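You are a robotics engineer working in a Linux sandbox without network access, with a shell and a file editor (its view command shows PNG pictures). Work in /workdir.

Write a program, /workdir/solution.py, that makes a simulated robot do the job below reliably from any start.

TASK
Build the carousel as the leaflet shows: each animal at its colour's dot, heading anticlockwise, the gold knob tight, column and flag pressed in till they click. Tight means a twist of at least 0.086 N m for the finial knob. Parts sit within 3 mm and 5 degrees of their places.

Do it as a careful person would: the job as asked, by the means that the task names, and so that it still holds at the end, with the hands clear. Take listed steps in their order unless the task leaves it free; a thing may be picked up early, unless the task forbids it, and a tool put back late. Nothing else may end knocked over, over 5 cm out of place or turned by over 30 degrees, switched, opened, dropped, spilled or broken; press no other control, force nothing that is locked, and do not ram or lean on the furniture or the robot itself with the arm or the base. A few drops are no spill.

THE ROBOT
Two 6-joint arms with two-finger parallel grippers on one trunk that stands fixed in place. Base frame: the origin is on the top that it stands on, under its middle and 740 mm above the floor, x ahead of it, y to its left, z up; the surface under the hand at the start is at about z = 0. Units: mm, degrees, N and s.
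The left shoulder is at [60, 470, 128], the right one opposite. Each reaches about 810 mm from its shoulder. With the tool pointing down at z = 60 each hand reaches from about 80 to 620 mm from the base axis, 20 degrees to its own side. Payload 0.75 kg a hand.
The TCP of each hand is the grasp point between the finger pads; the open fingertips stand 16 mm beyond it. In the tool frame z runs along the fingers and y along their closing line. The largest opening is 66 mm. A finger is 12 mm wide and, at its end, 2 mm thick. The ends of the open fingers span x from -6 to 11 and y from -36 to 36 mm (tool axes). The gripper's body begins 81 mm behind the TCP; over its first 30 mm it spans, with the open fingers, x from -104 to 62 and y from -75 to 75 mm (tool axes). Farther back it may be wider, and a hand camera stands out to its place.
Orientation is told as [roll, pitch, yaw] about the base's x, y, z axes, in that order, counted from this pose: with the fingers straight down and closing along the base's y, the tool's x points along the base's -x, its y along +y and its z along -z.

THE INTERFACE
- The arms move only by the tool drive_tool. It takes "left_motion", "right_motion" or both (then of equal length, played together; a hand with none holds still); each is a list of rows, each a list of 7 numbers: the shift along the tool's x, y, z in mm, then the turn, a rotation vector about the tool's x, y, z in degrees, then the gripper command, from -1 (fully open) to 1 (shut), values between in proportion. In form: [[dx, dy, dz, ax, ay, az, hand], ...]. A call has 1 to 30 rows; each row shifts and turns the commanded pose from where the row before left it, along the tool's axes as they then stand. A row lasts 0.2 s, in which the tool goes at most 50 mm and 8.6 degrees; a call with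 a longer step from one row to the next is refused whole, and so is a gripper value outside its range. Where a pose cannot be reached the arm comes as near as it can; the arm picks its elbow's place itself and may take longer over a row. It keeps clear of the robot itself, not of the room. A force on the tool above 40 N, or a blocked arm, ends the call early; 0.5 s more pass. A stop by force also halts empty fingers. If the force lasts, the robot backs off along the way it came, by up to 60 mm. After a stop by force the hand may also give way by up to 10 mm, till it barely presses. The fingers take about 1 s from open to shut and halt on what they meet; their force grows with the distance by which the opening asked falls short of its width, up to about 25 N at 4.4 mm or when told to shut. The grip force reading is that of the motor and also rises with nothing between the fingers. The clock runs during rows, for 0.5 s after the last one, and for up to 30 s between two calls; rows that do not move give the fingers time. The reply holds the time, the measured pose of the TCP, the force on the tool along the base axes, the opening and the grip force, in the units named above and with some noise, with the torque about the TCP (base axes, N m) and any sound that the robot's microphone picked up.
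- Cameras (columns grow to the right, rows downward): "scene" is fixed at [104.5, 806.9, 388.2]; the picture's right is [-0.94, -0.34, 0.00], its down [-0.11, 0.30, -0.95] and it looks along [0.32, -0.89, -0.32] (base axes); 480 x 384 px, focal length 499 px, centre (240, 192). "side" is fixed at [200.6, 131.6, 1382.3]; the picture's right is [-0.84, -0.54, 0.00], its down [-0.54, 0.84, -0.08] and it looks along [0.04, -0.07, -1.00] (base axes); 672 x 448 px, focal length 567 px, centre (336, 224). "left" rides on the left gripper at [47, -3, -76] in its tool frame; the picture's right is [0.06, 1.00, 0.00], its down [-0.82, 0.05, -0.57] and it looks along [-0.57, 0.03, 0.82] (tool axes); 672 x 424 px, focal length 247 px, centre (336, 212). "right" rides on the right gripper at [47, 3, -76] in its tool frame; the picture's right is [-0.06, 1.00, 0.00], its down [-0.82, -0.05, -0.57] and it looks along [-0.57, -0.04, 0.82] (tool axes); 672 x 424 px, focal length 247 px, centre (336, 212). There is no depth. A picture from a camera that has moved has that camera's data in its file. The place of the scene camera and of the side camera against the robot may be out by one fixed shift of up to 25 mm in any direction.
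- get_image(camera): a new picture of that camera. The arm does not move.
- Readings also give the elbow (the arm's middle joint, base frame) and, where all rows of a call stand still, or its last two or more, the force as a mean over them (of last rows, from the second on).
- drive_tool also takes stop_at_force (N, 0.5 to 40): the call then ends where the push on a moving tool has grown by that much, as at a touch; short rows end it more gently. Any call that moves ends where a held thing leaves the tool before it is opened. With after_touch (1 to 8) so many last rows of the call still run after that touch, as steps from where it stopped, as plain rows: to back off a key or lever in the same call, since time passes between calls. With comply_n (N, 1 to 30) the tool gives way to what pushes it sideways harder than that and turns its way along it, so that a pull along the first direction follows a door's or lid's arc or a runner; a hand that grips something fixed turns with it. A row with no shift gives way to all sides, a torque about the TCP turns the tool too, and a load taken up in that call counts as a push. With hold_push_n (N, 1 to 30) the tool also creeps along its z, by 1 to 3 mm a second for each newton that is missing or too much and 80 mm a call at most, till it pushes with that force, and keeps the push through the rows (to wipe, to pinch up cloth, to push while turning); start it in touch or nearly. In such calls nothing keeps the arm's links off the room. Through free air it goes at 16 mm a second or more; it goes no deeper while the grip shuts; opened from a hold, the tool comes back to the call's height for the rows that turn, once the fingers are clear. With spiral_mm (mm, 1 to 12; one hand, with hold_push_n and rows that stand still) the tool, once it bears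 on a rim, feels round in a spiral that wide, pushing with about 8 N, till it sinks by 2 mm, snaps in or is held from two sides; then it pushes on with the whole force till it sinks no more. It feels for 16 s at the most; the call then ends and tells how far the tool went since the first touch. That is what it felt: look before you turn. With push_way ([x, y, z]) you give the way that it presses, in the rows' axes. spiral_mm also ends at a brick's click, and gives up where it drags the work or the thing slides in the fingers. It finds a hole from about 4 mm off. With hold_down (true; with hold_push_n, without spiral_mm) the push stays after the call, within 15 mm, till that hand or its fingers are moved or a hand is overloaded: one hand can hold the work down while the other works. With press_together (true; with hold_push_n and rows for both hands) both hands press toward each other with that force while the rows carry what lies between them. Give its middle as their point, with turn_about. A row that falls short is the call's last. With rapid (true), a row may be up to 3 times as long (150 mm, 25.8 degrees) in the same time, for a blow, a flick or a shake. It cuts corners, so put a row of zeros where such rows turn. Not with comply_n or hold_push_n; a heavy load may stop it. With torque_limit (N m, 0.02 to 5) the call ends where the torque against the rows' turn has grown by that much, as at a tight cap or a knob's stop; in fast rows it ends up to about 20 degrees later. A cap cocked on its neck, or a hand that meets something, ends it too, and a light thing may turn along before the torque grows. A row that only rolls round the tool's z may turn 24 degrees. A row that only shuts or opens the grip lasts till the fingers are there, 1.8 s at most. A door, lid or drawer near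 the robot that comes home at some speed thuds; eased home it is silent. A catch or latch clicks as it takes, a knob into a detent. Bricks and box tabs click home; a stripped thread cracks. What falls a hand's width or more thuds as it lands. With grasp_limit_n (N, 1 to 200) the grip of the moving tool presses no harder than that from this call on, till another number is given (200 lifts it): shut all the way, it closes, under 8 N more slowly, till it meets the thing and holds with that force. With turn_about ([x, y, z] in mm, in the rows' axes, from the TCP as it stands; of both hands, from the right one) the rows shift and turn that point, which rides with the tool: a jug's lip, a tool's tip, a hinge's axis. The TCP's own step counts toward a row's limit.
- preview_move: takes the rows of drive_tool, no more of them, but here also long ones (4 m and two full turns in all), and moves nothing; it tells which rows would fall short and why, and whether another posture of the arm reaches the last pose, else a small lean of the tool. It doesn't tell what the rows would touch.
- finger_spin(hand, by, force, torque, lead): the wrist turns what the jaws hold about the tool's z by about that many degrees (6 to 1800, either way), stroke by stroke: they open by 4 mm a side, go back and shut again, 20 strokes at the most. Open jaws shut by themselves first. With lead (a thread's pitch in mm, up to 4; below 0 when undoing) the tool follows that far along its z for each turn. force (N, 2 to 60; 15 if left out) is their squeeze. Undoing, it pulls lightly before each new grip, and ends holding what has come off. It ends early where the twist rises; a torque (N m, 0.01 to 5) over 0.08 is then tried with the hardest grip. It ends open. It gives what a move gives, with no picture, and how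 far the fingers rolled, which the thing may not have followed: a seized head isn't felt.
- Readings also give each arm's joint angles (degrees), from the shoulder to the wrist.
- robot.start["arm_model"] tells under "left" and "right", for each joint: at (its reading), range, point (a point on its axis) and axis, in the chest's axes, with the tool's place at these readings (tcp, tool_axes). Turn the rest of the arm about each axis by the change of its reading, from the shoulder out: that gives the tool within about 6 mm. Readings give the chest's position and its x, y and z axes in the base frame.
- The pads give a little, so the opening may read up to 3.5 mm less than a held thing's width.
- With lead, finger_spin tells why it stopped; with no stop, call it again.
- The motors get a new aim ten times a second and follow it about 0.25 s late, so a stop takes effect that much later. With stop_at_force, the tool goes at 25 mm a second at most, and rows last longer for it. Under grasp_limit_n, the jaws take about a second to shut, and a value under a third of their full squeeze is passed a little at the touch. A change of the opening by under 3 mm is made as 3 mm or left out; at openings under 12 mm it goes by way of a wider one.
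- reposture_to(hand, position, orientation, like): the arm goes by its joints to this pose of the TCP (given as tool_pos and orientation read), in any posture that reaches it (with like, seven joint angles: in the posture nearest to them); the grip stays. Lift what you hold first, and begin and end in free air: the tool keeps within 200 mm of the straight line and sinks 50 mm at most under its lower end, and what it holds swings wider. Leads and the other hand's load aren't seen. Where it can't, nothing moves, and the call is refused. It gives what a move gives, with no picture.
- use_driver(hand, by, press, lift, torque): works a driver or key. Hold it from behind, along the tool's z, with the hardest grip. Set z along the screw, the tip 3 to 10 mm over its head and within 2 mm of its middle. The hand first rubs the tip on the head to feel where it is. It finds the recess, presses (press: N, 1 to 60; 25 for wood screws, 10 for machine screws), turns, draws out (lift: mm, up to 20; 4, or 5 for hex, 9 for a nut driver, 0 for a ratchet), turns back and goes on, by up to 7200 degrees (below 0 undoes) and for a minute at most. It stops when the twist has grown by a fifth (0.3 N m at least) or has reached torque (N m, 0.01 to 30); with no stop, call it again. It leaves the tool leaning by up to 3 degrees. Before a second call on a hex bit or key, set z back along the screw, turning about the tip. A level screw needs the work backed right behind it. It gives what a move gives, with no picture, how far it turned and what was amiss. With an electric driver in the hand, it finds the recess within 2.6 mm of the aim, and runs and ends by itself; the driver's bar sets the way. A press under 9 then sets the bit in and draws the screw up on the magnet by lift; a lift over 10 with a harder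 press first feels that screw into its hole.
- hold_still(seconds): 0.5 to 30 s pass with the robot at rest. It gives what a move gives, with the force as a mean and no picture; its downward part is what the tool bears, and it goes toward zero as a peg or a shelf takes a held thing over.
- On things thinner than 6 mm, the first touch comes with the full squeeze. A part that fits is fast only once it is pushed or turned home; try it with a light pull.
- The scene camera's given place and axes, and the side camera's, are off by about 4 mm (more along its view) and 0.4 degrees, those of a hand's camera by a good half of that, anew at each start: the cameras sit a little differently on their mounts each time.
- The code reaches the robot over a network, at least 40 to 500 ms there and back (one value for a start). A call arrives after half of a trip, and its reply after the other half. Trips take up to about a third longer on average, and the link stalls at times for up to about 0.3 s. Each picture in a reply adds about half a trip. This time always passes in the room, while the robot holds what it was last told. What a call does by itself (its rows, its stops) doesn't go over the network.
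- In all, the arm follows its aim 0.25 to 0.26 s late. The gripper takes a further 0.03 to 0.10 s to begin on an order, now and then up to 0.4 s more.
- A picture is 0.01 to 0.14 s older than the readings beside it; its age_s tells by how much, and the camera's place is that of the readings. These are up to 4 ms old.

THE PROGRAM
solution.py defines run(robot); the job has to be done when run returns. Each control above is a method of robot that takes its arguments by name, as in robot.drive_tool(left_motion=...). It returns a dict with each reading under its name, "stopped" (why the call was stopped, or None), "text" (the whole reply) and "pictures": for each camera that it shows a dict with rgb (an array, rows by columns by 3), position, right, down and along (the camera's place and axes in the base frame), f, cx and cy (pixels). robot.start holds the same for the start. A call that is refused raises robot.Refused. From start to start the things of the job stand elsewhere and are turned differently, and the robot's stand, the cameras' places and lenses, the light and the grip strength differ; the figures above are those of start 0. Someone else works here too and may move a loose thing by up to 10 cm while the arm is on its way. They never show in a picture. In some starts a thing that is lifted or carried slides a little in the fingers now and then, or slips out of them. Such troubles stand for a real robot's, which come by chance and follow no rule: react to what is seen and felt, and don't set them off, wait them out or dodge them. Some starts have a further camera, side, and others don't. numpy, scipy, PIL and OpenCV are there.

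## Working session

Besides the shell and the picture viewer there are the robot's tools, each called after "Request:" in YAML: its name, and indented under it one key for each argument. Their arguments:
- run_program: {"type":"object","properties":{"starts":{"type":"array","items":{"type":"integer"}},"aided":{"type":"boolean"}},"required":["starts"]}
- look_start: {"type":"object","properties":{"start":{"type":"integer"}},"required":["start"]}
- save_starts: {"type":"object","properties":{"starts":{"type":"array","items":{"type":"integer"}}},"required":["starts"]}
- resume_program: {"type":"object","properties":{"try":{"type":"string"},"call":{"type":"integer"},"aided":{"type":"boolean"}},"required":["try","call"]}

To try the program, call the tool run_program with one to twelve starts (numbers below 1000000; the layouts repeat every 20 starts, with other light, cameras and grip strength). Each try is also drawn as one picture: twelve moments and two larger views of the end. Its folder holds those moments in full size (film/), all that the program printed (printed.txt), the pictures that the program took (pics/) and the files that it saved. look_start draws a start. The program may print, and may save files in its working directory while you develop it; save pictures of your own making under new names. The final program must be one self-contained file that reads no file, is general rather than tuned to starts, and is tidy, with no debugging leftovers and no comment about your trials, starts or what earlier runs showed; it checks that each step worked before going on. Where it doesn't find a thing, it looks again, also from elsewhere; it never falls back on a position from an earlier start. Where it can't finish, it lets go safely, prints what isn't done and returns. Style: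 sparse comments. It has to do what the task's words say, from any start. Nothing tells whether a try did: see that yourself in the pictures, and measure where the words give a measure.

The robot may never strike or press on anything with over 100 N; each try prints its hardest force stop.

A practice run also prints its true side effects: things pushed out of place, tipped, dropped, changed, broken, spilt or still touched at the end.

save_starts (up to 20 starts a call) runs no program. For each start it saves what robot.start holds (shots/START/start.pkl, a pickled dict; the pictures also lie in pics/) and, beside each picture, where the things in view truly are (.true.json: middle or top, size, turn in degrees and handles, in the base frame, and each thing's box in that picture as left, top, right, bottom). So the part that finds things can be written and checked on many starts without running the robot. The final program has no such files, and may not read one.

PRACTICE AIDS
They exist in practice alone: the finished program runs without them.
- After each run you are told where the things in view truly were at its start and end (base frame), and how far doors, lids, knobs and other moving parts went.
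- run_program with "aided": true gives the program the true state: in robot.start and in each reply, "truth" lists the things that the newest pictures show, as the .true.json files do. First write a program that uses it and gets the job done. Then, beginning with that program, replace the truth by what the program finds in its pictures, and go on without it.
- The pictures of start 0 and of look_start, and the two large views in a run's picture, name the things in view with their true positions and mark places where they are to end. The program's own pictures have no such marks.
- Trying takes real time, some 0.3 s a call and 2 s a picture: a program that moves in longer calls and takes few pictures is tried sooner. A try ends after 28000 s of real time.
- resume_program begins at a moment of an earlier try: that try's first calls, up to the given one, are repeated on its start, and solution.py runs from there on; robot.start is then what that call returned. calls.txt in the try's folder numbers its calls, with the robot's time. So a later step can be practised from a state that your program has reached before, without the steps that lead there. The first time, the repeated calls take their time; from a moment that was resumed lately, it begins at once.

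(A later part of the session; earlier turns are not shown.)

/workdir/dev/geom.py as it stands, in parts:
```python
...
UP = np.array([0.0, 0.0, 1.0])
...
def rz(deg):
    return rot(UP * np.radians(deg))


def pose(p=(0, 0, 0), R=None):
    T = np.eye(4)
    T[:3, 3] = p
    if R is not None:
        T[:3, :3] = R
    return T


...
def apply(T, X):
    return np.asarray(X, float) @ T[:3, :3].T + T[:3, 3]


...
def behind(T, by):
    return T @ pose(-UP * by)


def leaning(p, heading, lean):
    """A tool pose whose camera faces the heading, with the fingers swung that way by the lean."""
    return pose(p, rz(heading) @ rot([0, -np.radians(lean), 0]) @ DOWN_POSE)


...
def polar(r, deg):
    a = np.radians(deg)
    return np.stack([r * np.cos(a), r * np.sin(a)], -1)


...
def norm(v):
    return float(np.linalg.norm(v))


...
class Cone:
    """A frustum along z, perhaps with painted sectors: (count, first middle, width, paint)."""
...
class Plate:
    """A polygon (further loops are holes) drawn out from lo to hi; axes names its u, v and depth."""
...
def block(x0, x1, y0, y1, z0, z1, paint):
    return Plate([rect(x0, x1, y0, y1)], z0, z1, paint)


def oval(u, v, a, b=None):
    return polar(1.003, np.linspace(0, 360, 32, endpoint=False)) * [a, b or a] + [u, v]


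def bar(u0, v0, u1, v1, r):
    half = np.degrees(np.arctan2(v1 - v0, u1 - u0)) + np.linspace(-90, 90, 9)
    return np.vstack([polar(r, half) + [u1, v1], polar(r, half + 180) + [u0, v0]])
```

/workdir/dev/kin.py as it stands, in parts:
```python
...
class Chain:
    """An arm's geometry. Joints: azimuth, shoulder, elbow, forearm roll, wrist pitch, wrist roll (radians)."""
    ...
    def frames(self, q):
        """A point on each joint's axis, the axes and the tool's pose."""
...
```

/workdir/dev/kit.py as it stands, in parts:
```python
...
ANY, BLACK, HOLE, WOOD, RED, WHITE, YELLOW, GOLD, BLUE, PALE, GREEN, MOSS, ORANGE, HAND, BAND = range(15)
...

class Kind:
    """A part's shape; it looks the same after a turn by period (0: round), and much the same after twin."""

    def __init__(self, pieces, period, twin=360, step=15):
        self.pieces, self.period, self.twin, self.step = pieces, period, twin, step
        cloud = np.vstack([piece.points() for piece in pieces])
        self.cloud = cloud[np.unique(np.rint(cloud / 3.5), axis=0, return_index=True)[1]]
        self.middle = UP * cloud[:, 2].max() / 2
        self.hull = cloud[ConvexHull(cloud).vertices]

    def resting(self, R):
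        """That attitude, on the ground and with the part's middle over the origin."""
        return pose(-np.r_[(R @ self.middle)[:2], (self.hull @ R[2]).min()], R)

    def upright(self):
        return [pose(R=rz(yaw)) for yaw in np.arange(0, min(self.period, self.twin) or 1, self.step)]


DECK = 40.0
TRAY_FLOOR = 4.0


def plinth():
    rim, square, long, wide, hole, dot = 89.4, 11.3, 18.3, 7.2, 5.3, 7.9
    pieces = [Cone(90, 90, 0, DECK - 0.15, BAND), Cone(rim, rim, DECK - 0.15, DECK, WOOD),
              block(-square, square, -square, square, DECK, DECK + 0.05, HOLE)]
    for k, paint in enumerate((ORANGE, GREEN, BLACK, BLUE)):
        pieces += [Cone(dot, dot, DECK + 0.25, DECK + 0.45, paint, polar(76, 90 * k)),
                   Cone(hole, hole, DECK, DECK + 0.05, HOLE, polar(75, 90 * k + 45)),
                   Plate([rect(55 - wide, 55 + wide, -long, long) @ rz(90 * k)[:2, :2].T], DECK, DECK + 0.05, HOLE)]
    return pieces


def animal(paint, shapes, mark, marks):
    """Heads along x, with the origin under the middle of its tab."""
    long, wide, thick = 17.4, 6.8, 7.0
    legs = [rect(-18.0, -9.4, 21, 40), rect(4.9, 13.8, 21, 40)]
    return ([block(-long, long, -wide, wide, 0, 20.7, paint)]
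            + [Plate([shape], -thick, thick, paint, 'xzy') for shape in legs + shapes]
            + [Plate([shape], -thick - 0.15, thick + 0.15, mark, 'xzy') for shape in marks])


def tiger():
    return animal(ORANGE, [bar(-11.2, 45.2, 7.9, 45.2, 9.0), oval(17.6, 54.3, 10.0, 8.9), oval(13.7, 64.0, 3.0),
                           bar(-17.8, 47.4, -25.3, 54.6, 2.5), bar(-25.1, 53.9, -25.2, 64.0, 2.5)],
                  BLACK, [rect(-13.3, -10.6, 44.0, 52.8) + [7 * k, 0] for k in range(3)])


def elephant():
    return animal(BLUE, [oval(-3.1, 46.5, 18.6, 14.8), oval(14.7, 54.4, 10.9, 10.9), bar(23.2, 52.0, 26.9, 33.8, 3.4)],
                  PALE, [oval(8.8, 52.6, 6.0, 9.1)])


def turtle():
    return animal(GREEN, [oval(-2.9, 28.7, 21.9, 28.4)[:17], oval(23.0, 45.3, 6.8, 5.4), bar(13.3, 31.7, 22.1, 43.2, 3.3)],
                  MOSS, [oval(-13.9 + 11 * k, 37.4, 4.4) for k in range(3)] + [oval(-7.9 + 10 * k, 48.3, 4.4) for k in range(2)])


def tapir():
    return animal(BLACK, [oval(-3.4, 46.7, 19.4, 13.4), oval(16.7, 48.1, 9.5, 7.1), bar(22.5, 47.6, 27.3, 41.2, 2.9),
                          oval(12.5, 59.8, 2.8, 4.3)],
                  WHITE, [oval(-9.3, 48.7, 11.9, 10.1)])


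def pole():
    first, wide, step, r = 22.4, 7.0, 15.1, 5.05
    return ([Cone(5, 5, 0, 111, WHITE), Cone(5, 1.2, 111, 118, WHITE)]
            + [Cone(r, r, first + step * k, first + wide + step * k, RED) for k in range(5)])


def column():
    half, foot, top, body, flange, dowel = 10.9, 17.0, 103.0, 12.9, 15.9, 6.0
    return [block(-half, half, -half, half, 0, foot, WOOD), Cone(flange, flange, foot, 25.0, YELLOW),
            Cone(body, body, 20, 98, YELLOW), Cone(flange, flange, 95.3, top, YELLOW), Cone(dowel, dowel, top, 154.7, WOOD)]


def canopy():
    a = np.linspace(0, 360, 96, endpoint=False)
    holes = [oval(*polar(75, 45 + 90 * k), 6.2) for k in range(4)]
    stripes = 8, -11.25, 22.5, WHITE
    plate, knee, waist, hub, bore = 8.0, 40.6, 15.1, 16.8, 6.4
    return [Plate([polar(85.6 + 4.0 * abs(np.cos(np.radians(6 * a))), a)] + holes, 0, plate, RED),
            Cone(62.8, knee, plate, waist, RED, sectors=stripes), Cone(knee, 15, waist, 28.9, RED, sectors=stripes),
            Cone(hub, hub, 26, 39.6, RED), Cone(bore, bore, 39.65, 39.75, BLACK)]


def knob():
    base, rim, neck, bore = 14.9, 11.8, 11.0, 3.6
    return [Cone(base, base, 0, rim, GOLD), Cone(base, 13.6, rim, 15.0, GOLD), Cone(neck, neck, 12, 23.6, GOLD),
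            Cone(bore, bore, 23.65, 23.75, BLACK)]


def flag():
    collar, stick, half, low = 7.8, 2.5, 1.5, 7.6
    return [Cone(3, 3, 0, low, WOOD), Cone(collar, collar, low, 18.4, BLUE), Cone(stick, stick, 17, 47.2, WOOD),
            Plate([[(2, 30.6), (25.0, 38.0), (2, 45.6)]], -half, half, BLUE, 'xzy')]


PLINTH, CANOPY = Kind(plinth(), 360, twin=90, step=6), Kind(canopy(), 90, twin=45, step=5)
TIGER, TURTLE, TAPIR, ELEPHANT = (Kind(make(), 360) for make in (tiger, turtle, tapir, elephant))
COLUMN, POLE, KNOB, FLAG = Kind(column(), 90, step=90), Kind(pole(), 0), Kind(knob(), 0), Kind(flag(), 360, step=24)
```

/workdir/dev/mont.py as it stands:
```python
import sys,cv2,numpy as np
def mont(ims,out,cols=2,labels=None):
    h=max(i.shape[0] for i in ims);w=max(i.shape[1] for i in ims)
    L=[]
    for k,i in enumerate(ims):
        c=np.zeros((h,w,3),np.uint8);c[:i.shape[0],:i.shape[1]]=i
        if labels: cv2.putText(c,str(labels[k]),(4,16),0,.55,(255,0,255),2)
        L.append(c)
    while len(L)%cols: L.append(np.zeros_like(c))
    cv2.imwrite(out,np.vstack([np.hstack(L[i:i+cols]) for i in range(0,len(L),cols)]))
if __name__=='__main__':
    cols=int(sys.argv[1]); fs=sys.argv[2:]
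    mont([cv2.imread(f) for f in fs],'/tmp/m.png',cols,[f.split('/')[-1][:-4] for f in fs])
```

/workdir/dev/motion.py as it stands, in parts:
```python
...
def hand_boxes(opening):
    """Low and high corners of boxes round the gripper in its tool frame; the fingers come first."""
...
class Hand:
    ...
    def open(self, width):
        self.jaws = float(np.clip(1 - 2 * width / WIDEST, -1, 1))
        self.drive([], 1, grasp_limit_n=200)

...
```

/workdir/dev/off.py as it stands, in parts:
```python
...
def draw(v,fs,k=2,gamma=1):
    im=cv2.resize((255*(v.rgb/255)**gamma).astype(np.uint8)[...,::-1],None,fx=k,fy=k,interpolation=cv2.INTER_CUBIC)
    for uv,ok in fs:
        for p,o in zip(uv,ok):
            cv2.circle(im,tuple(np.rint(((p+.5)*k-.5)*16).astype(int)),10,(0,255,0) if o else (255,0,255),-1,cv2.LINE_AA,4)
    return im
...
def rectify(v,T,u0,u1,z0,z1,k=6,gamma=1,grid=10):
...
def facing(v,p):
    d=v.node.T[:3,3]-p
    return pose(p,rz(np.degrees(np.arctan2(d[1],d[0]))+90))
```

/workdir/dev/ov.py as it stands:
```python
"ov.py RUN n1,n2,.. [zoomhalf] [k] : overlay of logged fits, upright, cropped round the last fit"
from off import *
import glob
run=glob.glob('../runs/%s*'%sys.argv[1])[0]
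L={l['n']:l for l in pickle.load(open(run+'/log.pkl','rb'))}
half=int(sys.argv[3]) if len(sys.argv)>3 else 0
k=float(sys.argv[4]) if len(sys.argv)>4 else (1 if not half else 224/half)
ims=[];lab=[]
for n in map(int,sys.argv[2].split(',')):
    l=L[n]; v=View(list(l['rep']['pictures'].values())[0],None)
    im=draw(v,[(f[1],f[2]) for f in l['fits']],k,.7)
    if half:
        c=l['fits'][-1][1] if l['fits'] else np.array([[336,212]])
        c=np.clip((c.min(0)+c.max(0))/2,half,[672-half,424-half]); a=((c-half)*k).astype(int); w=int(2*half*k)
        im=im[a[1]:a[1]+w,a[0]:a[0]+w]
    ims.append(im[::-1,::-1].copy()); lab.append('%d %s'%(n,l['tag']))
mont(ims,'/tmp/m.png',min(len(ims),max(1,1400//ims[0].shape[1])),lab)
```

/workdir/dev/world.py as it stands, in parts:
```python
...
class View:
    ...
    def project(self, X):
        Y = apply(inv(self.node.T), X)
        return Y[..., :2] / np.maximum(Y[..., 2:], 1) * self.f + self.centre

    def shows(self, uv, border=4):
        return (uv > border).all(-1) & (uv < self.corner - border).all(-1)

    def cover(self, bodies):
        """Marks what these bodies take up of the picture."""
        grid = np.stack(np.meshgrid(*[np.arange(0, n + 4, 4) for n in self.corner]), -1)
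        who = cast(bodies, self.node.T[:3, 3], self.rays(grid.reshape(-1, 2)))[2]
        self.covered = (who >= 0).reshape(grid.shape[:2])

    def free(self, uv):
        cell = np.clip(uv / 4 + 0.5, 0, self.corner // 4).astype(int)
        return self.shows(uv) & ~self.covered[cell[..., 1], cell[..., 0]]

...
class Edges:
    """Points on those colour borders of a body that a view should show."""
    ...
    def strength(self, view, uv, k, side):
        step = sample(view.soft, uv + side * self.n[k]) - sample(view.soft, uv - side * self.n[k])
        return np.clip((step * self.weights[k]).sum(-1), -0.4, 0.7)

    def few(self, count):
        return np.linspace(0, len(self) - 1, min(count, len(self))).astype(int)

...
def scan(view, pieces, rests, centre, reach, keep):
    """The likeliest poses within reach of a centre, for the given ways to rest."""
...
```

View /workdir/start0/pics/000_side.png

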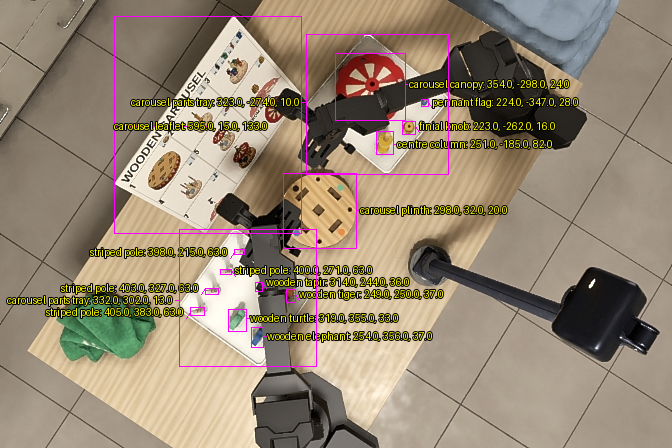

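View /workdir/start0/pics/000_scene.png

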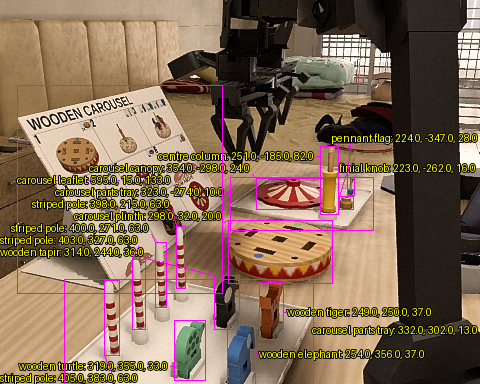

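```bash
cd /workdir; python3 - <<'E'
import json,glob,numpy as np
np.set_printoptions(suppress=True,linewidth=200,precision=1)
d=json.load(open(glob.glob('shots/0/pics/*side*.true.json')[0])); print(json.dumps(d)[:2500])
E
cd dev; export OMP_NUM_THREADS=1 OPENBLAS_NUM_THREADS=1; python3 ov.py 008_start1 15,17,30,32; ls ../runs/008_start1/../
```

```text
{"time_s": 0.0, "things": [{"name": "carousel plinth", "centre": [298.0, 32.0, 20.0], "size": [180.0, 180.0, 40.0], "yaw": 169.0, "tilt": 0, "foot_top_z": [0.0, 40.0], "box": [283, 173, 356, 248]}, {"name": "wooden elephant", "centre": [254.0, 356.0, 37.0], "size": [52.0, 14.0, 66.0], "yaw": -92.0, "tilt": 0, "foot_top_z": [4.0, 70.0], "box": [251, 327, 263, 347]}, {"name": "wooden tiger", "centre": [249.0, 250.0, 37.0], "size": [55.0, 14.0, 67.0], "yaw": -92.0, "tilt": 0, "foot_top_z": [4.0, 71.0], "box": [286, 289, 295, 302]}, {"name": "wooden turtle", "centre": [319.0, 355.0, 33.0], "size": [55.0, 14.0, 58.0], "yaw": -92.0, "tilt": 0, "foot_top_z": [4.0, 62.0], "box": [228, 309, 246, 331]}, {"name": "wooden tapir", "centre": [314.0, 244.0, 36.0], "size": [54.0, 14.0, 64.0], "yaw": -92.0, "tilt": 0, "foot_top_z": [4.0, 68.0], "box": [255, 282, 262, 291]}, {"name": "striped pole", "centre": [405.0, 383.0, 63.0], "size": [10.0, 10.0, 118.0], "yaw": 178.0, "tilt": 0, "foot_top_z": [4.0, 122.0], "box": [190, 307, 204, 315]}, {"name": "striped pole", "centre": [403.0, 327.0, 63.0], "size": [10.0, 10.0, 118.0], "yaw": 178.0, "tilt": 0, "foot_top_z": [4.0, 122.0], "box": [205, 288, 218, 294]}, {"name": "striped pole", "centre": [400.0, 271.0, 63.0], "size": [10.0, 10.0, 118.0], "yaw": 178.0, "tilt": 0, "foot_top_z": [4.0, 122.0], "box": [220, 269, 231, 274]}, {"name": "striped pole", "centre": [398.0, 215.0, 63.0], "size": [10.0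, 10.0, 118.0], "yaw": 178.0, "tilt": 0, "foot_top_z": [4.0, 122.0], "box": [234, 249, 244, 254]}, {"name": "carousel canopy", "centre": [354.0, -298.0, 24.0], "size": [178.0, 178.0, 40.0], "yaw": -177.0, "tilt": 0, "foot_top_z": [4.0, 44.0], "box": [335, 53, 405, 120]}, {"name": "centre column", "centre": [251.0, -185.0, 82.0], "size": [30.0, 30.0, 155.0], "yaw": -97.0, "tilt": 0, "foot_top_z": [4.0, 159.0], "box": [376, 131, 393, 154]}, {"name": "finial knob", "centre": [223.0, -262.0, 16.0], "size": [30.0, 30.0, 24.0], "yaw": 173.0, "tilt": 0, "foot_top_z": [4.0, 28.0], "box": [402, 121, 415, 134]}, {"name": "pennant flag", "centre": [224.0, -347.0, 28.0], "size": [34.0, 16.0, 47.0], "yaw": -97.0, "tilt": 0, "foot_top_z": [4.0, 51.0], "box": [421, 99, 428, 106]}, {"name": "carousel parts tray", "centre": [332.0, 302.0, 13.0], "size": [240.0, 250.0, 26.0], "yaw": -92.0, "tilt": 0, "foot_top_z": [0.0, 26.0], "box": [179, 229, 316, 366]}, {"name": "carousel parts tray", "centre": [323.0, -274.0, 10.0], "size": [250.0, 270.0, 20.0], "yaw"
002_start0
003_start0
004_start0
005_start0
005_start25
006_start0
007_start0
008_start1
008_start10
008_start11
008_start7
```

View /tmp/m.png

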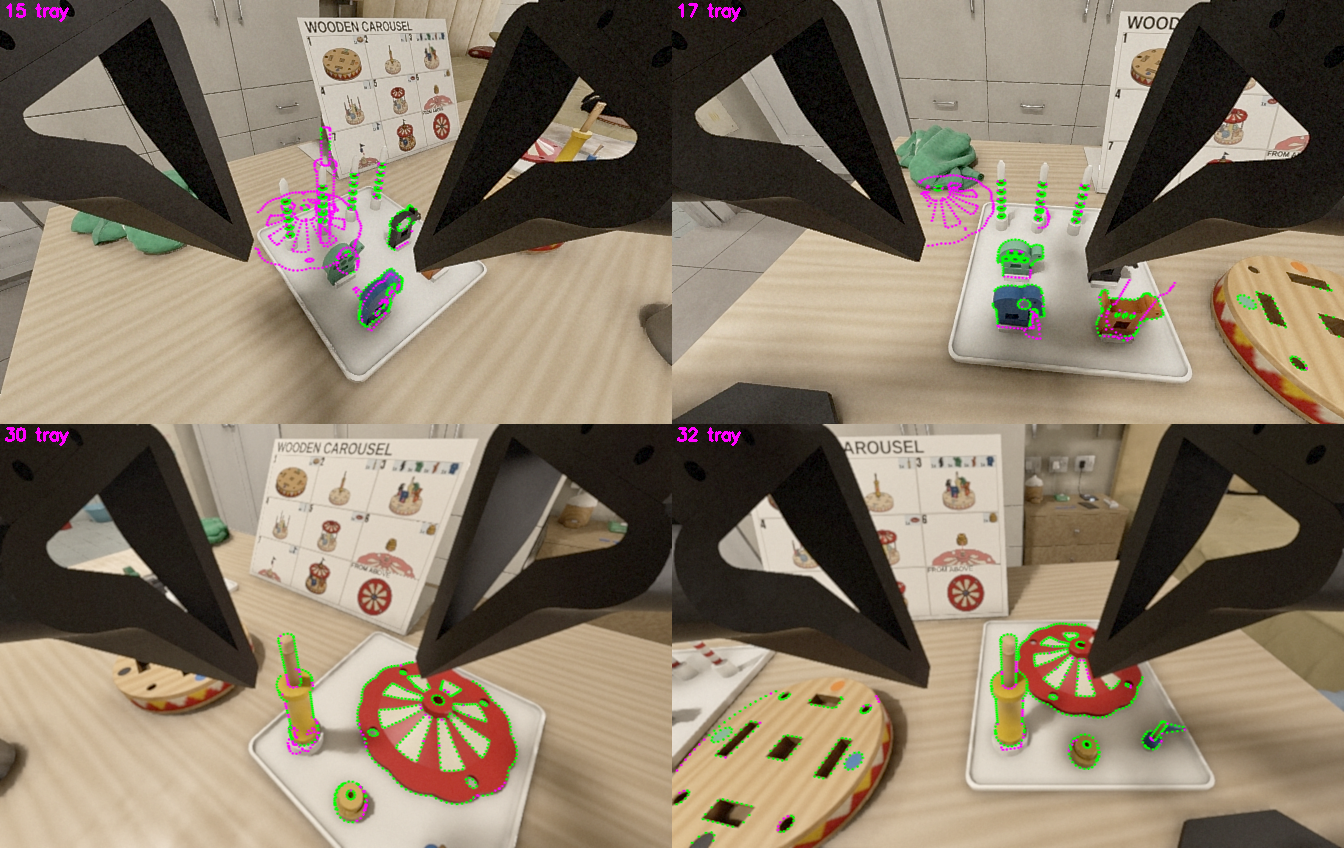

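```bash
cd /workdir; python3 - <<'E'
import json,glob,numpy as np
np.set_printoptions(suppress=True,linewidth=200,precision=1)
for s in range(20):
    th={}
    for f in glob.glob('shots/%d/pics/*.true.json'%s):
        for t in json.load(open(f))['things']: th[(t['name'],tuple(t['centre']))]=t
    th=list(th.values())
    out=[]
    for tr in [t for t in th if 'tray' in t['name']]:
        a=np.radians(tr['yaw']); R=np.array([[np.cos(a),np.sin(a)],[-np.sin(a),np.cos(a)]])
        o='%d tray %s %s yaw %d: '%(s,tr['centre'][:2],tr['size'],tr['yaw'])
        for t in th:
            d=R@(np.array(t['centre'][:2])-tr['centre'][:2])
            if t is not tr and abs(d).max()<125: o+=' %s(%d,%d)'%(t['name'].split()[-1][:4],*np.rint(d))
        print(o)
E
```

```text
0 tray [332.0, 302.0] [240.0, 250.0, 26.0] yaw -92:  elep(-51,-80) tige(55,-81) turt(-53,-15) tapi(59,-16) pole(-83,70) pole(-27,70) pole(29,69) pole(85,69)
0 tray [323.0, -274.0] [250.0, 270.0, 20.0] yaw -97:  cano(20,34) colu(-80,-82) knob(0,-101) flag(85,-89)
1 tray [322.0, 310.0] [240.0, 250.0, 26.0] yaw -90:  elep(-51,-80) tige(55,-80) turt(-52,-15) tapi(59,-15) pole(-84,70) pole(-28,70) pole(28,70) pole(84,70)
1 tray [316.0, -257.0] [250.0, 270.0, 20.0] yaw -97:  cano(20,34) colu(-81,-82) knob(0,-101) flag(84,-90)
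2 tray [322.0, 310.0] [240.0, 250.0, 26.0] yaw -90:  elep(-51,-80) tige(55,-80) turt(-52,-15) tapi(59,-15) pole(-84,70) pole(-28,70) pole(28,70) pole(84,70)
2 tray [322.0, -264.0] [250.0, 270.0, 20.0] yaw -96:  cano(21,33) colu(-80,-82) knob(0,-101) flag(84,-91)
3 tray [318.0, -256.0] [250.0, 270.0, 20.0] yaw -85:  cano(20,33) colu(-80,-81) knob(-1,-100) flag(83,-91)
3 tray [322.0, 310.0] [240.0, 250.0, 26.0] yaw -90:  elep(-51,-80) tige(55,-80) turt(-53,-15) tapi(59,-15) pole(-84,70) pole(-28,70) pole(28,70) pole(84,70)
4 tray [322.0, 360.0] [240.0, 250.0, 26.0] yaw -90:  elep(-51,-80) tige(55,-80) turt(-52,-15) tapi(59,-15) pole(-84,70) pole(-28,70) pole(28,70) pole(84,70)
4 tray [313.0, -188.0] [250.0, 270.0, 20.0] yaw -88:  cano(20,33) colu(-80,-82) knob(0,-100) flag(84,-91)
5 tray [309.0, -209.0] [250.0, 270.0, 20.0] yaw -90:  cano(20,34) colu(-79,-82) knob(1,-100) flag(85,-89)
5 tray [330.0, 356.0] [240.0, 250.0, 26.0] yaw -89:  elep(-49,-80) tige(56,-80) turt(-52,-15) tapi(60,-15) pole(-84,69) pole(-28,69) pole(28,71) pole(84,71)
6 tray [322.0, 310.0] [240.0, 250.0, 26.0] yaw -90:  elep(-51,-80) tige(55,-80) turt(-53,-15) tapi(59,-15) pole(-84,70) pole(-28,70) pole(28,70) pole(84,70)
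6 tray [322.0, -250.0] [250.0, 270.0, 20.0] yaw -90:  cano(20,34) colu(-80,-82) knob(0,-100) flag(84,-90)
7 tray [286.0, 358.0] [240.0, 250.0, 26.0] yaw -91:  elep(-51,-80) tige(55,-79) turt(-52,-15) tapi(59,-14) pole(-84,71) pole(-28,71) pole(28,70) pole(84,70)
7 tray [259.0, -186.0] [250.0, 270.0, 20.0] yaw -87:  cano(20,34) colu(-79,-83) knob(0,-100) flag(84,-91)
8 tray [316.0, -264.0] [250.0, 270.0, 20.0] yaw -98:  cano(19,34) colu(-79,-83) knob(0,-100) flag(84,-89)
8 tray [331.0, 282.0] [240.0, 250.0, 26.0] yaw -93:  elep(-51,-80) tige(55,-80) turt(-52,-15) tapi(59,-15) pole(-84,70) pole(-28,70) pole(28,70) pole(84,70)
9 tray [322.0, 310.0] [240.0, 250.0, 26.0] yaw -90:  elep(-51,-80) tige(55,-80) turt(-52,-15) tapi(59,-15) pole(-84,70) pole(-28,70) pole(28,70) pole(84,70)
9 tray [311.0, -254.0] [250.0, 270.0, 20.0] yaw -91:  cano(20,34) colu(-80,-82) knob(1,-100) flag(85,-90)
10 tray [322.0, 210.0] [240.0, 250.0, 26.0] yaw -90:  elep(-51,-80) tige(55,-80) turt(-52,-15) tapi(59,-15) pole(-84,70) pole(-28,70) pole(28,70) pole(84,70)
10 tray [328.0, -363.0] [250.0, 270.0, 20.0] yaw -95:  cano(20,34) colu(-80,-81) knob(0,-100) flag(83,-90)
11 tray [250.0, -204.0] [250.0, 270.0, 20.0] yaw -90:  cano(20,34) colu(-80,-82) knob(0,-100) flag(84,-89)
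11 tray [290.0, 348.0] [240.0, 250.0, 26.0] yaw -91:  elep(-51,-80) tige(55,-80) turt(-52,-15) tapi(59,-16) pole(-83,70) pole(-27,70) pole(29,70) pole(85,69)
12 tray [340.0, 301.0] [240.0, 250.0, 26.0] yaw -94:  elep(-51,-80) tige(56,-79) turt(-52,-15) tapi(59,-14) pole(-84,69) pole(-28,70) pole(27,70) pole(83,71)
12 tray [309.0, -246.0] [250.0, 270.0, 20.0] yaw -79:  cano(20,35) colu(-80,-82) knob(0,-100) flag(83,-90)
13 tray [338.0, 238.0] [240.0, 250.0, 26.0] yaw -89:  elep(-51,-79) tige(55,-80) turt(-52,-14) tapi(59,-15) pole(-84,70) pole(-28,70) pole(28,71) pole(84,70)
13 tray [329.0, -318.0] [250.0, 270.0, 20.0] yaw -96:  cano(21,33) colu(-79,-83) knob(1,-100) flag(85,-90)
14 tray [328.0, 301.0] [240.0, 250.0, 26.0] yaw -91:  elep(-50,-80) tige(55,-79) turt(-52,-15) tapi(59,-14) pole(-84,70) pole(-28,71) pole(28,70) pole(84,70)
14 tray [299.0, -248.0] [250.0, 270.0, 20.0] yaw -94:  cano(21,35) colu(-81,-81) knob(0,-99) flag(83,-89)
15 tray [343.0, 293.0] [240.0, 250.0, 26.0] yaw -94:  elep(-51,-80) tige(56,-79) turt(-53,-15) tapi(59,-15) pole(-85,69) pole(-29,70) pole(27,70) pole(83,71)
15 tray [316.0, -257.0] [250.0, 270.0, 20.0] yaw -91:  cano(19,34) colu(-81,-82) knob(0,-100) flag(84,-90)
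16 tray [322.0, -250.0] [250.0, 270.0, 20.0] yaw -90:  cano(20,34) colu(-80,-82) knob(0,-100) flag(84,-90)
16 tray [337.0, 307.0] [240.0, 250.0, 26.0] yaw -90:  elep(-51,-80) tige(55,-79) turt(-53,-15) tapi(59,-14) pole(-85,70) pole(-29,70) pole(27,71) pole(83,71)
17 tray [320.0, -304.0] [250.0, 270.0, 20.0] yaw -96:  cano(20,33) colu(-81,-82) knob(-1,-101) flag(83,-91)
17 tray [333.0, 257.0] [240.0, 250.0, 26.0] yaw -90:  elep(-51,-80) tige(55,-80) turt(-53,-15) tapi(59,-15) pole(-84,70) pole(-28,70) pole(28,70) pole(84,70)
18 tray [322.0, 310.0] [240.0, 250.0, 26.0] yaw -90:  elep(-51,-80) tige(55,-80) turt(-52,-15) tapi(59,-15) pole(-84,70) pole(-28,70) pole(28,70) pole(84,70)
18 tray [324.0, -261.0] [250.0, 270.0, 20.0] yaw -89:  cano(20,34) colu(-80,-83) knob(-1,-100) flag(83,-90)
19 tray [324.0, 293.0] [240.0, 250.0, 26.0] yaw -92:  elep(-50,-80) tige(56,-79) turt(-53,-15) tapi(60,-14) pole(-84,69) pole(-28,70) pole(28,71) pole(84,71)
19 tray [311.0, -244.0] [250.0, 270.0, 20.0] yaw -82:  cano(21,34) colu(-80,-81) knob(-1,-100) flag(83,-90)
```

```bash
cd /workdir/dev; export OMP_NUM_THREADS=1 OPENBLAS_NUM_THREADS=1; cat > k1.py <<'E'
from off import *
import glob
for run in sorted(glob.glob('../runs/008*')):
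    s=int(run.split('start')[1]); S=pickle.load(open('../shots/%d/start.pkl'%(s%20),'rb'))
    C=pickle.load(open(run+'/calls.pkl','rb'))
    for h in('left','right'):
        ch=Chain(S['arm_model'][h],np.array(S['chest position'])); A=[];B=[]
        for n,name,c,q,f,t,ok in C:
            if name!=h: continue
            P,ax,T=ch.frames(q); tau=np.cross(ax,T[:3,3]-P)@f/1000+ax@t
            A.append(np.degrees(c-q)); B.append(tau)
        A=np.array(A);B=np.array(B)
        print(s,h,len(A),'K Nm/deg',np.array([np.polyfit(A[:,j],B[:,j],1)[0] for j in range(6)]),'corr',np.array([np.corrcoef(A[:,j],B[:,j])[0,1] for j in range(6)]),'lag',abs(A).mean(0))
E
python3 k1.py; grep -n "heard\|click" -r ../runs/*/out.txt | head
```

```text
1 left 9 K Nm/deg [ 0.1  -0.21 -2.12 -0.15  0.66 -0.02] corr [ 0.17 -0.24 -0.77 -0.36  0.37 -0.35] lag [0.23 0.74 0.52 0.26 0.44 0.31]
1 right 9 K Nm/deg [ 0.06  0.3  -2.07 -0.26  1.3   0.01] corr [ 0.1   0.5  -0.58 -0.75  0.3   0.19] lag [0.27 0.79 0.48 0.27 0.29 0.24]
10 left 9 K Nm/deg [ 0.35  0.2  -2.7  -0.14  2.5  -0.  ] corr [ 0.28  0.46 -0.7  -0.35  0.47 -0.07] lag [0.18 0.76 0.41 0.35 0.19 0.33]
10 right 9 K Nm/deg [ 0.27  0.24 -3.74  0.07  1.33 -0.04] corr [ 0.27  0.23 -0.92  0.1   0.35 -0.51] lag [0.13 0.52 0.45 0.19 0.23 0.25]
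11 left 9 K Nm/deg [-0.52  0.33 -3.16 -0.28  2.57 -0.02] corr [-0.49  0.68 -0.93 -0.59  0.64 -0.31] lag [0.26 0.63 0.48 0.34 0.21 0.39]
11 right 9 K Nm/deg [ 0.07  0.04 -2.44 -0.07  0.76 -0.03] corr [ 0.23  0.04 -0.52 -0.44  0.22 -0.82] lag [0.53 0.76 0.39 0.49 0.24 0.53]
7 left 9 K Nm/deg [ 0.13 -0.03 -2.51 -0.54  1.05 -0.04] corr [ 0.23 -0.05 -0.8  -0.6   0.43 -0.63] lag [0.48 0.65 0.44 0.61 0.33 0.53]
7 right 9 K Nm/deg [ 0.1   0.59 -1.85 -0.07  0.88  0.02] corr [ 0.12  0.57 -0.57 -0.24  0.27  0.53] lag [0.4  0.8  0.63 0.35 0.31 0.38]
../runs/006_start0/out.txt:40:   #106 ['heard: thud', 'stopped in row 10 (left hand): the held thing left the tool; the commanded pose is now the measured one']
```

```bash
cd /workdir/dev; export OMP_NUM_THREADS=1 OPENBLAS_NUM_THREADS=1; cat > d1.py <<'E'
from off import *
class N: pass
L={l['n']:l for l in pickle.load(open('../runs/008_start1/log.pkl','rb'))}
l=L[30]; n=N(); n.T=l['cam']; v=View(list(l['rep']['pictures'].values())[0],n)
v.cover([([block(*box.T.ravel(), HAND) for box in hand_boxes(66)[:11]], l['tools']['right'][0]),(CANOPY.pieces,l['things']['canopy'])])
print([T[:3,3] for T in scan(v,COLUMN.pieces,COLUMN.upright(),np.array([310,-270,2.]),180,8)])
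print([T[:3,3] for T in scan(v,COLUMN.pieces,COLUMN.upright(),np.array([250,-170,2.]),30,8)])
T=pose([245.4,-169.4,3],rz(-7))
e=Edges(v,COLUMN.pieces,T,[],side=2,gap=5); k=e.few(50); uv=v.project(apply(T,e.X[k]))
print(len(e),np.c_[e.X[k][:,2],e.strength(v,uv,k,2.5),v.free(uv)].T)
im=draw(v,[(uv,e.strength(v,uv,k,2.5)>.2)],4); c=(uv.mean(0)*4).astype(int); cv2.imwrite('/tmp/m.png',im[max(0,c[1]-350):c[1]+350,c[0]-350:c[0]+350][::-1,::-1])
E
python3 d1.py
```

```text
[array([ 373.5, -133. ,    2. ]), array([ 370. , -221.5,    2. ]), array([ 468., -154.,    2.]), array([ 250. , -164.5,    2. ]), array([ 278. , -326.5,    2. ]), array([ 217.5, -256.5,    2. ]), array([ 186., -323.,    2.]), array([ 281.5, -401. ,    2. ])]
[array([ 248., -172.,    2.]), array([ 279.5, -186. ,    2. ])]
83 [[  0.     0.     0.     4.25  12.75  17.    17.    17.    17.    25.    25.    21.    29.75  36.25  49.25  62.25  68.75  81.75  42.75  49.25  62.25  75.25  81.75
   95.3   95.3  103.   103.   103.   103.   103.    99.15 103.   103.   103.   103.   154.7  154.7  154.7  154.7  105.87 111.62 123.11 134.59 140.34 151.83 111.62
  117.36 128.85 140.34 151.83]
 [  0.01   0.01   0.53   0.27   0.52   0.67   0.7    0.7    0.51   0.61   0.7    0.51   0.04  -0.01   0.02   0.01  -0.    -0.03   0.03   0.08  -0.    -0.02   0.01
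    0.01   0.01   0.04   0.02   0.    -0.03   0.03  -0.01   0.01   0.01   0.02   0.03  -0.17   0.06  -0.04  -0.24  -0.01   0.01  -0.34  -0.24  -0.27  -0.26   0.01
   -0.4    0.08   0.01  -0.01]
 [  1.     1.     1.     1.     1.     1.     1.     1.     1.     0.     0.     1.     0.     0.     0.     0.     0.     0.     0.     0.     0.     0.     0.
    0.     0.     0.     0.     0.     0.     0.     0.     0.     0.     0.     0.     0.     0.     0.     0.     0.     0.     0.     0.     0.     0.     0.
    0.     0.     0.     0.  ]]
```

View /tmp/m.png

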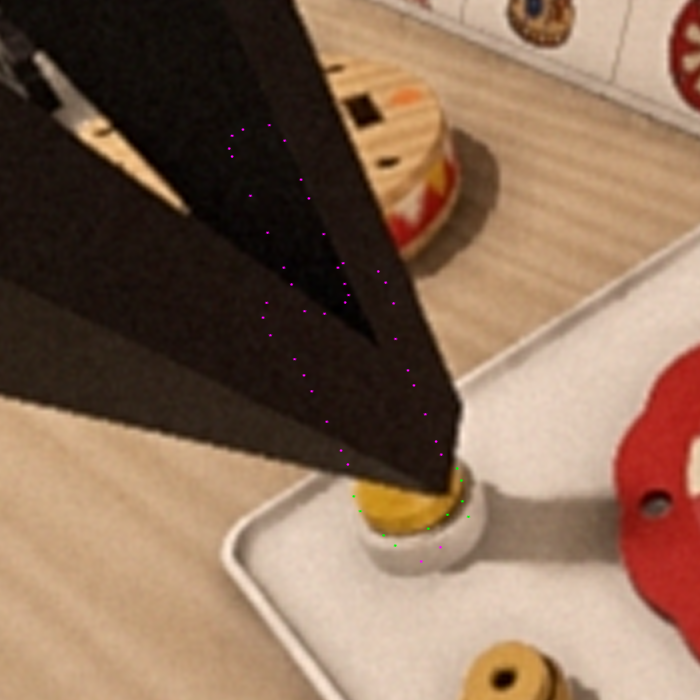

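```bash
cd /workdir/dev; export OMP_NUM_THREADS=1 OPENBLAS_NUM_THREADS=1; cat > d2.py <<'E'
from off import *
class N: pass
L=pickle.load(open('../runs/007_start0/log.pkl','rb'))
ims=[];lab=[]
for name in('tiger','pole3','column','flag','knob'):
    c=[]
    for l in L:
        if l['tag'] in('tiger','elephant','turtle','tapir','pole3','column','flag','knob','canopy') and 'cam' in l:
            n=N(); n.T=l['cam']; v=View(list(l['rep']['pictures'].values())[0],n); p=l['things'][name][:3,3]; d=n.T[:3,3]-p
            if v.shows(v.project(p),50) and norm(d)<230: c.append((np.degrees(np.arcsin(d[2]/norm(d))),v,p,l['n']))
    c.sort(key=lambda x:x[0])
    for e,v,p,n in c[:2]:
        ims.append(rectify(v,facing(v,p),-40,40,-25,45,k=4)); lab.append('%s %d e%d'%(name,n,e))
mont(ims,'/tmp/m.png',4,lab)
E
python3 d2.py
```

```text
(no output)
```

View /tmp/m.png

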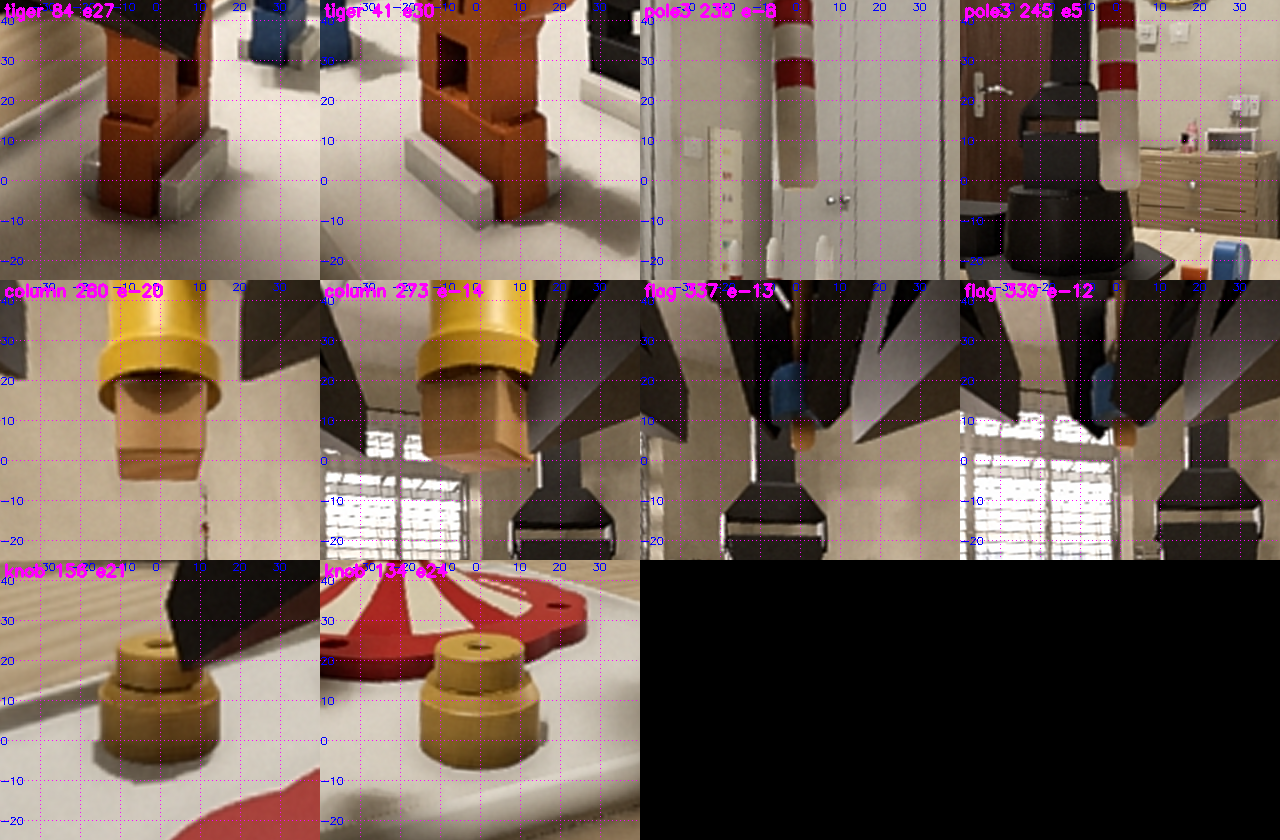

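```bash
cd /workdir/dev
cp kit.py kit_v1.py; cp sight.py sight_v1.py; cp motion.py motion_v1.py; cp world.py world_v1.py
python3 - <<'E'
s=open('kit.py').read()
a=s.index('class Kind:'); b=s.index('DECK = 40.0')
s=s[:a]+'''class Grip:
    """A way to hold a part: the tool's pose in the part's frame, the width between the pads and a cost."""

    def __init__(self, point, pad, heading, lean, width, cost):
        self.T = behind(leaning(point, heading, lean), pad)
        self.width, self.cost = width, cost


def grips(points, pad, width, best, leans, headings=range(0, 360, 15)):
    """The earlier points and the leans near the best one are preferred."""
    return [Grip(point, pad, heading, lean, width, 0.5 * i + abs(lean - best) / 20)
            for i, point in enumerate(points) for heading in headings for lean in leans]


class Kind:
    """A part's shape; it looks the same after a turn by period (0: round), and much the same after twin."""

    def __init__(self, pieces, period, twin=360, step=15, holder=(), ways=(), depth=0.0):
        self.pieces, self.period, self.twin, self.step = pieces, period, twin, step
        self.holder, self.grips, self.depth = list(holder), ways, depth
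        cloud = np.vstack([piece.points() for piece in pieces])
        self.cloud = cloud[np.unique(np.rint(cloud / 3.5), axis=0, return_index=True)[1]]
        self.middle = UP * cloud[:, 2].max() / 2
        self.hull = cloud[ConvexHull(cloud).vertices]

    def resting(self, R):
        """That attitude, on the ground and with the part's middle over the origin."""
        return pose(-np.r_[(R @ self.middle)[:2], (self.hull @ R[2]).min()], R)

    def upright(self):
        return [pose(R=rz(yaw)) for yaw in np.arange(0, min(self.period, self.twin) or 1, self.step)]


'''+s[b:]
s=s.replace("DECK = 40.0\nTRAY_FLOOR = 4.0\n","DECK = 40.0\nTRAY_FLOOR = 4.0\nDOTS = ORANGE, GREEN, BLACK, BLUE\n").replace("enumerate((ORANGE, GREEN, BLACK, BLUE))","enumerate(DOTS)")
s=s.replace('''    return ([block(-long, long, -wide, wide, 0, 20.7, paint)]
            + [Plate([shape], -thick, thick, paint, 'xzy') for shape in legs + shapes]
            + [Plate([shape], -thick - 0.15, thick + 0.15, mark, 'xzy') for shape in marks])
''','''    pieces = ([block(-long, long, -wide, wide, 0, 20.7, paint)]
              + [Plate([shape], -thick, thick, paint, 'xzy') for shape in legs + shapes]
              + [Plate([shape], -thick - 0.15, thick + 0.15, mark, 'xzy') for shape in marks])
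    rails = [block(-17, 17, y, y + 5, 0, 8, BAND) for y in (-12.5, 7.5)]
    ways = grips([(-2, 0, 46)], 5, 2 * thick, 35, range(-40, 61, 5), (0, 180))
    return Kind(pieces, 360, holder=rails, ways=ways, depth=20)
''')
a=s.index('def turtle():'); b=s.index('def tapir():')
s=s[:a]+'''def turtle():
    spots = [oval(-13.9 + 11 * k, 37.4, 4.4) for k in range(3)] + [oval(-7.9 + 10 * k, 48.3, 4.4) for k in range(2)]
    return animal(GREEN, [oval(-2.9, 28.7, 21.9, 28.4)[:17], oval(23.0, 45.3, 6.8, 5.4),
                          bar(13.3, 31.7, 22.1, 43.2, 3.3)], MOSS, spots)


'''+s[b:]
a=s.index('def pole():')
s=s[:a]+'''def pole():
    first, wide, step, r = 22.4, 7.0, 15.1, 5.05
    pieces = ([Cone(5, 5, 0, 111, WHITE), Cone(5, 1.2, 111, 118, WHITE)]
              + [Cone(r, r, first + step * k, first + wide + step * k, RED) for k in range(5)])
    ways = grips([(0, 0, 75), (0, 0, 95)], 4, 10, 35, (20, 35, 50))
    return Kind(pieces, 0, holder=[Cone(9, 9, 0, 22, BAND)], ways=ways, depth=20)


def column():
    half, foot, top, body, flange, dowel = 10.9, 17.0, 103.0, 12.9, 15.9, 6.0
    pieces = [block(-half, half, -half, half, 0, foot, WOOD), Cone(flange, flange, foot, 25.0, YELLOW),
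              Cone(body, body, 20, 98, YELLOW), Cone(flange, flange, 95.3, top, YELLOW),
              Cone(dowel, dowel, top, 154.7, WOOD)]
    ways = grips([(0, 0, 99)], 4, 2 * flange, 35, (25, 35, 50))
    return Kind(pieces, 90, step=90, holder=[Cone(19, 19, 0, 16, BAND)], ways=ways, depth=foot)


def canopy():
    a = np.linspace(0, 360, 96, endpoint=False)
    holes = [oval(*polar(75, 45 + 90 * k), 6.2) for k in range(4)]
    stripes = 8, -11.25, 22.5, WHITE
    plate, knee, waist, hub, bore = 8.0, 40.6, 15.1, 16.8, 6.4
    pieces = [Plate([polar(85.6 + 4.0 * abs(np.cos(np.radians(6 * a))), a)] + holes, 0, plate, RED),
              Cone(62.8, knee, plate, waist, RED, sectors=stripes), Cone(knee, 15, waist, 28.9, RED, sectors=stripes),
              Cone(hub, hub, 26, 39.6, RED), Cone(bore, bore, 39.65, 39.75, BLACK)]
    ways = grips([(0, 0, 35)], 11, 2 * hub, 10, (0, 10, 20, 30))
    return Kind(pieces, 90, twin=45, step=5, ways=ways, depth=51.7)


def knob():
    base, rim, neck, bore = 14.9, 11.8, 11.0, 3.6
    pieces = [Cone(base, base, 0, rim, GOLD), Cone(base, 13.6, rim, 15.0, GOLD), Cone(neck, neck, 12, 23.6, GOLD),
              Cone(bore, bore, 23.65, 23.75, BLACK)]
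    return Kind(pieces, 0, ways=grips([(0, 0, 8)], 11, 2 * base, 0, (0, 4, 15)), depth=12.1)


def flag():
    collar, stick, half, low = 7.8, 2.5, 1.5, 7.6
    pieces = [Cone(3, 3, 0, low, WOOD), Cone(collar, collar, low, 18.4, BLUE), Cone(stick, stick, 17, 47.2, WOOD),
              Plate([[(2, 30.6), (25.0, 38.0), (2, 45.6)]], -half, half, BLUE, 'xzy')]
    ways = grips([(0, 0, 14)], 10, 2 * collar, 25, (10, 25, 40), range(-90, 91, 15))
    return Kind(pieces, 360, step=24, holder=[Cone(8, 8, 0, 7, BAND)], ways=ways, depth=low)


PLINTH = Kind(plinth(), 360, twin=90, step=6)
ANIMALS = {'tiger': tiger(), 'turtle': turtle(), 'tapir': tapir(), 'elephant': elephant()}
COLUMN, POLE, CANOPY, KNOB, FLAG = column(), pole(), canopy(), knob(), flag()
'''
open('kit.py','w').write(s)
E
python3 -c "
import time;t=time.time()
from kit import *
print(time.time()-t,len(POLE.grips))"; cat ../runs/006_start0/out.txt | sed -n 30,50p | cut -c1-200; grep -h "^   #" ../runs/00[5678]*/out.txt | cut -c1-250 | sed 's/#[0-9]*//' | sort | uniq -c | sort -rn | head -20
```

```text
0.7961468696594238 144
81 tiger side right 76 0.91
turtle miss [ 0.4  -0.82 -2.24]
turtle miss [ 0.01 -0.32  0.68]
97 turtle open left 164 0.56
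grip 13.5 25.1
99 turtle shut left 93 0.57
102 turtle up left 86 0.77
no way right [252.65  -3.06 229.32]
105 turtle side right 58 0.9
no way right [ 200. -300.  260.]
   #106 ['heard: thud', 'stopped in row 10 (left hand): the held thing left the tool; the commanded pose is now the measured one']
no way left [318.43 355.56 184.52]
tapir miss [ 0.22 -0.26  0.96]
tapir miss [ 0.22 -0.26  0.96]
118 tapir open left 183 0.73
grip 13.3 24.9
120 tapir shut left 99 0.75
123 tapir up left 78 0.35
no way right [253.57  -2.27 224.4 ]
126 tapir side right 77 0.9
no way right [ 200. -300.  260.]
      1     ['stopped in row 6 (right hand): the held thing left the tool; the commanded pose is now the measured one']
      1     ['heard: thud', 'stopped in row 10 (left hand): the held thing left the tool; the commanded pose is now the measured one']
```

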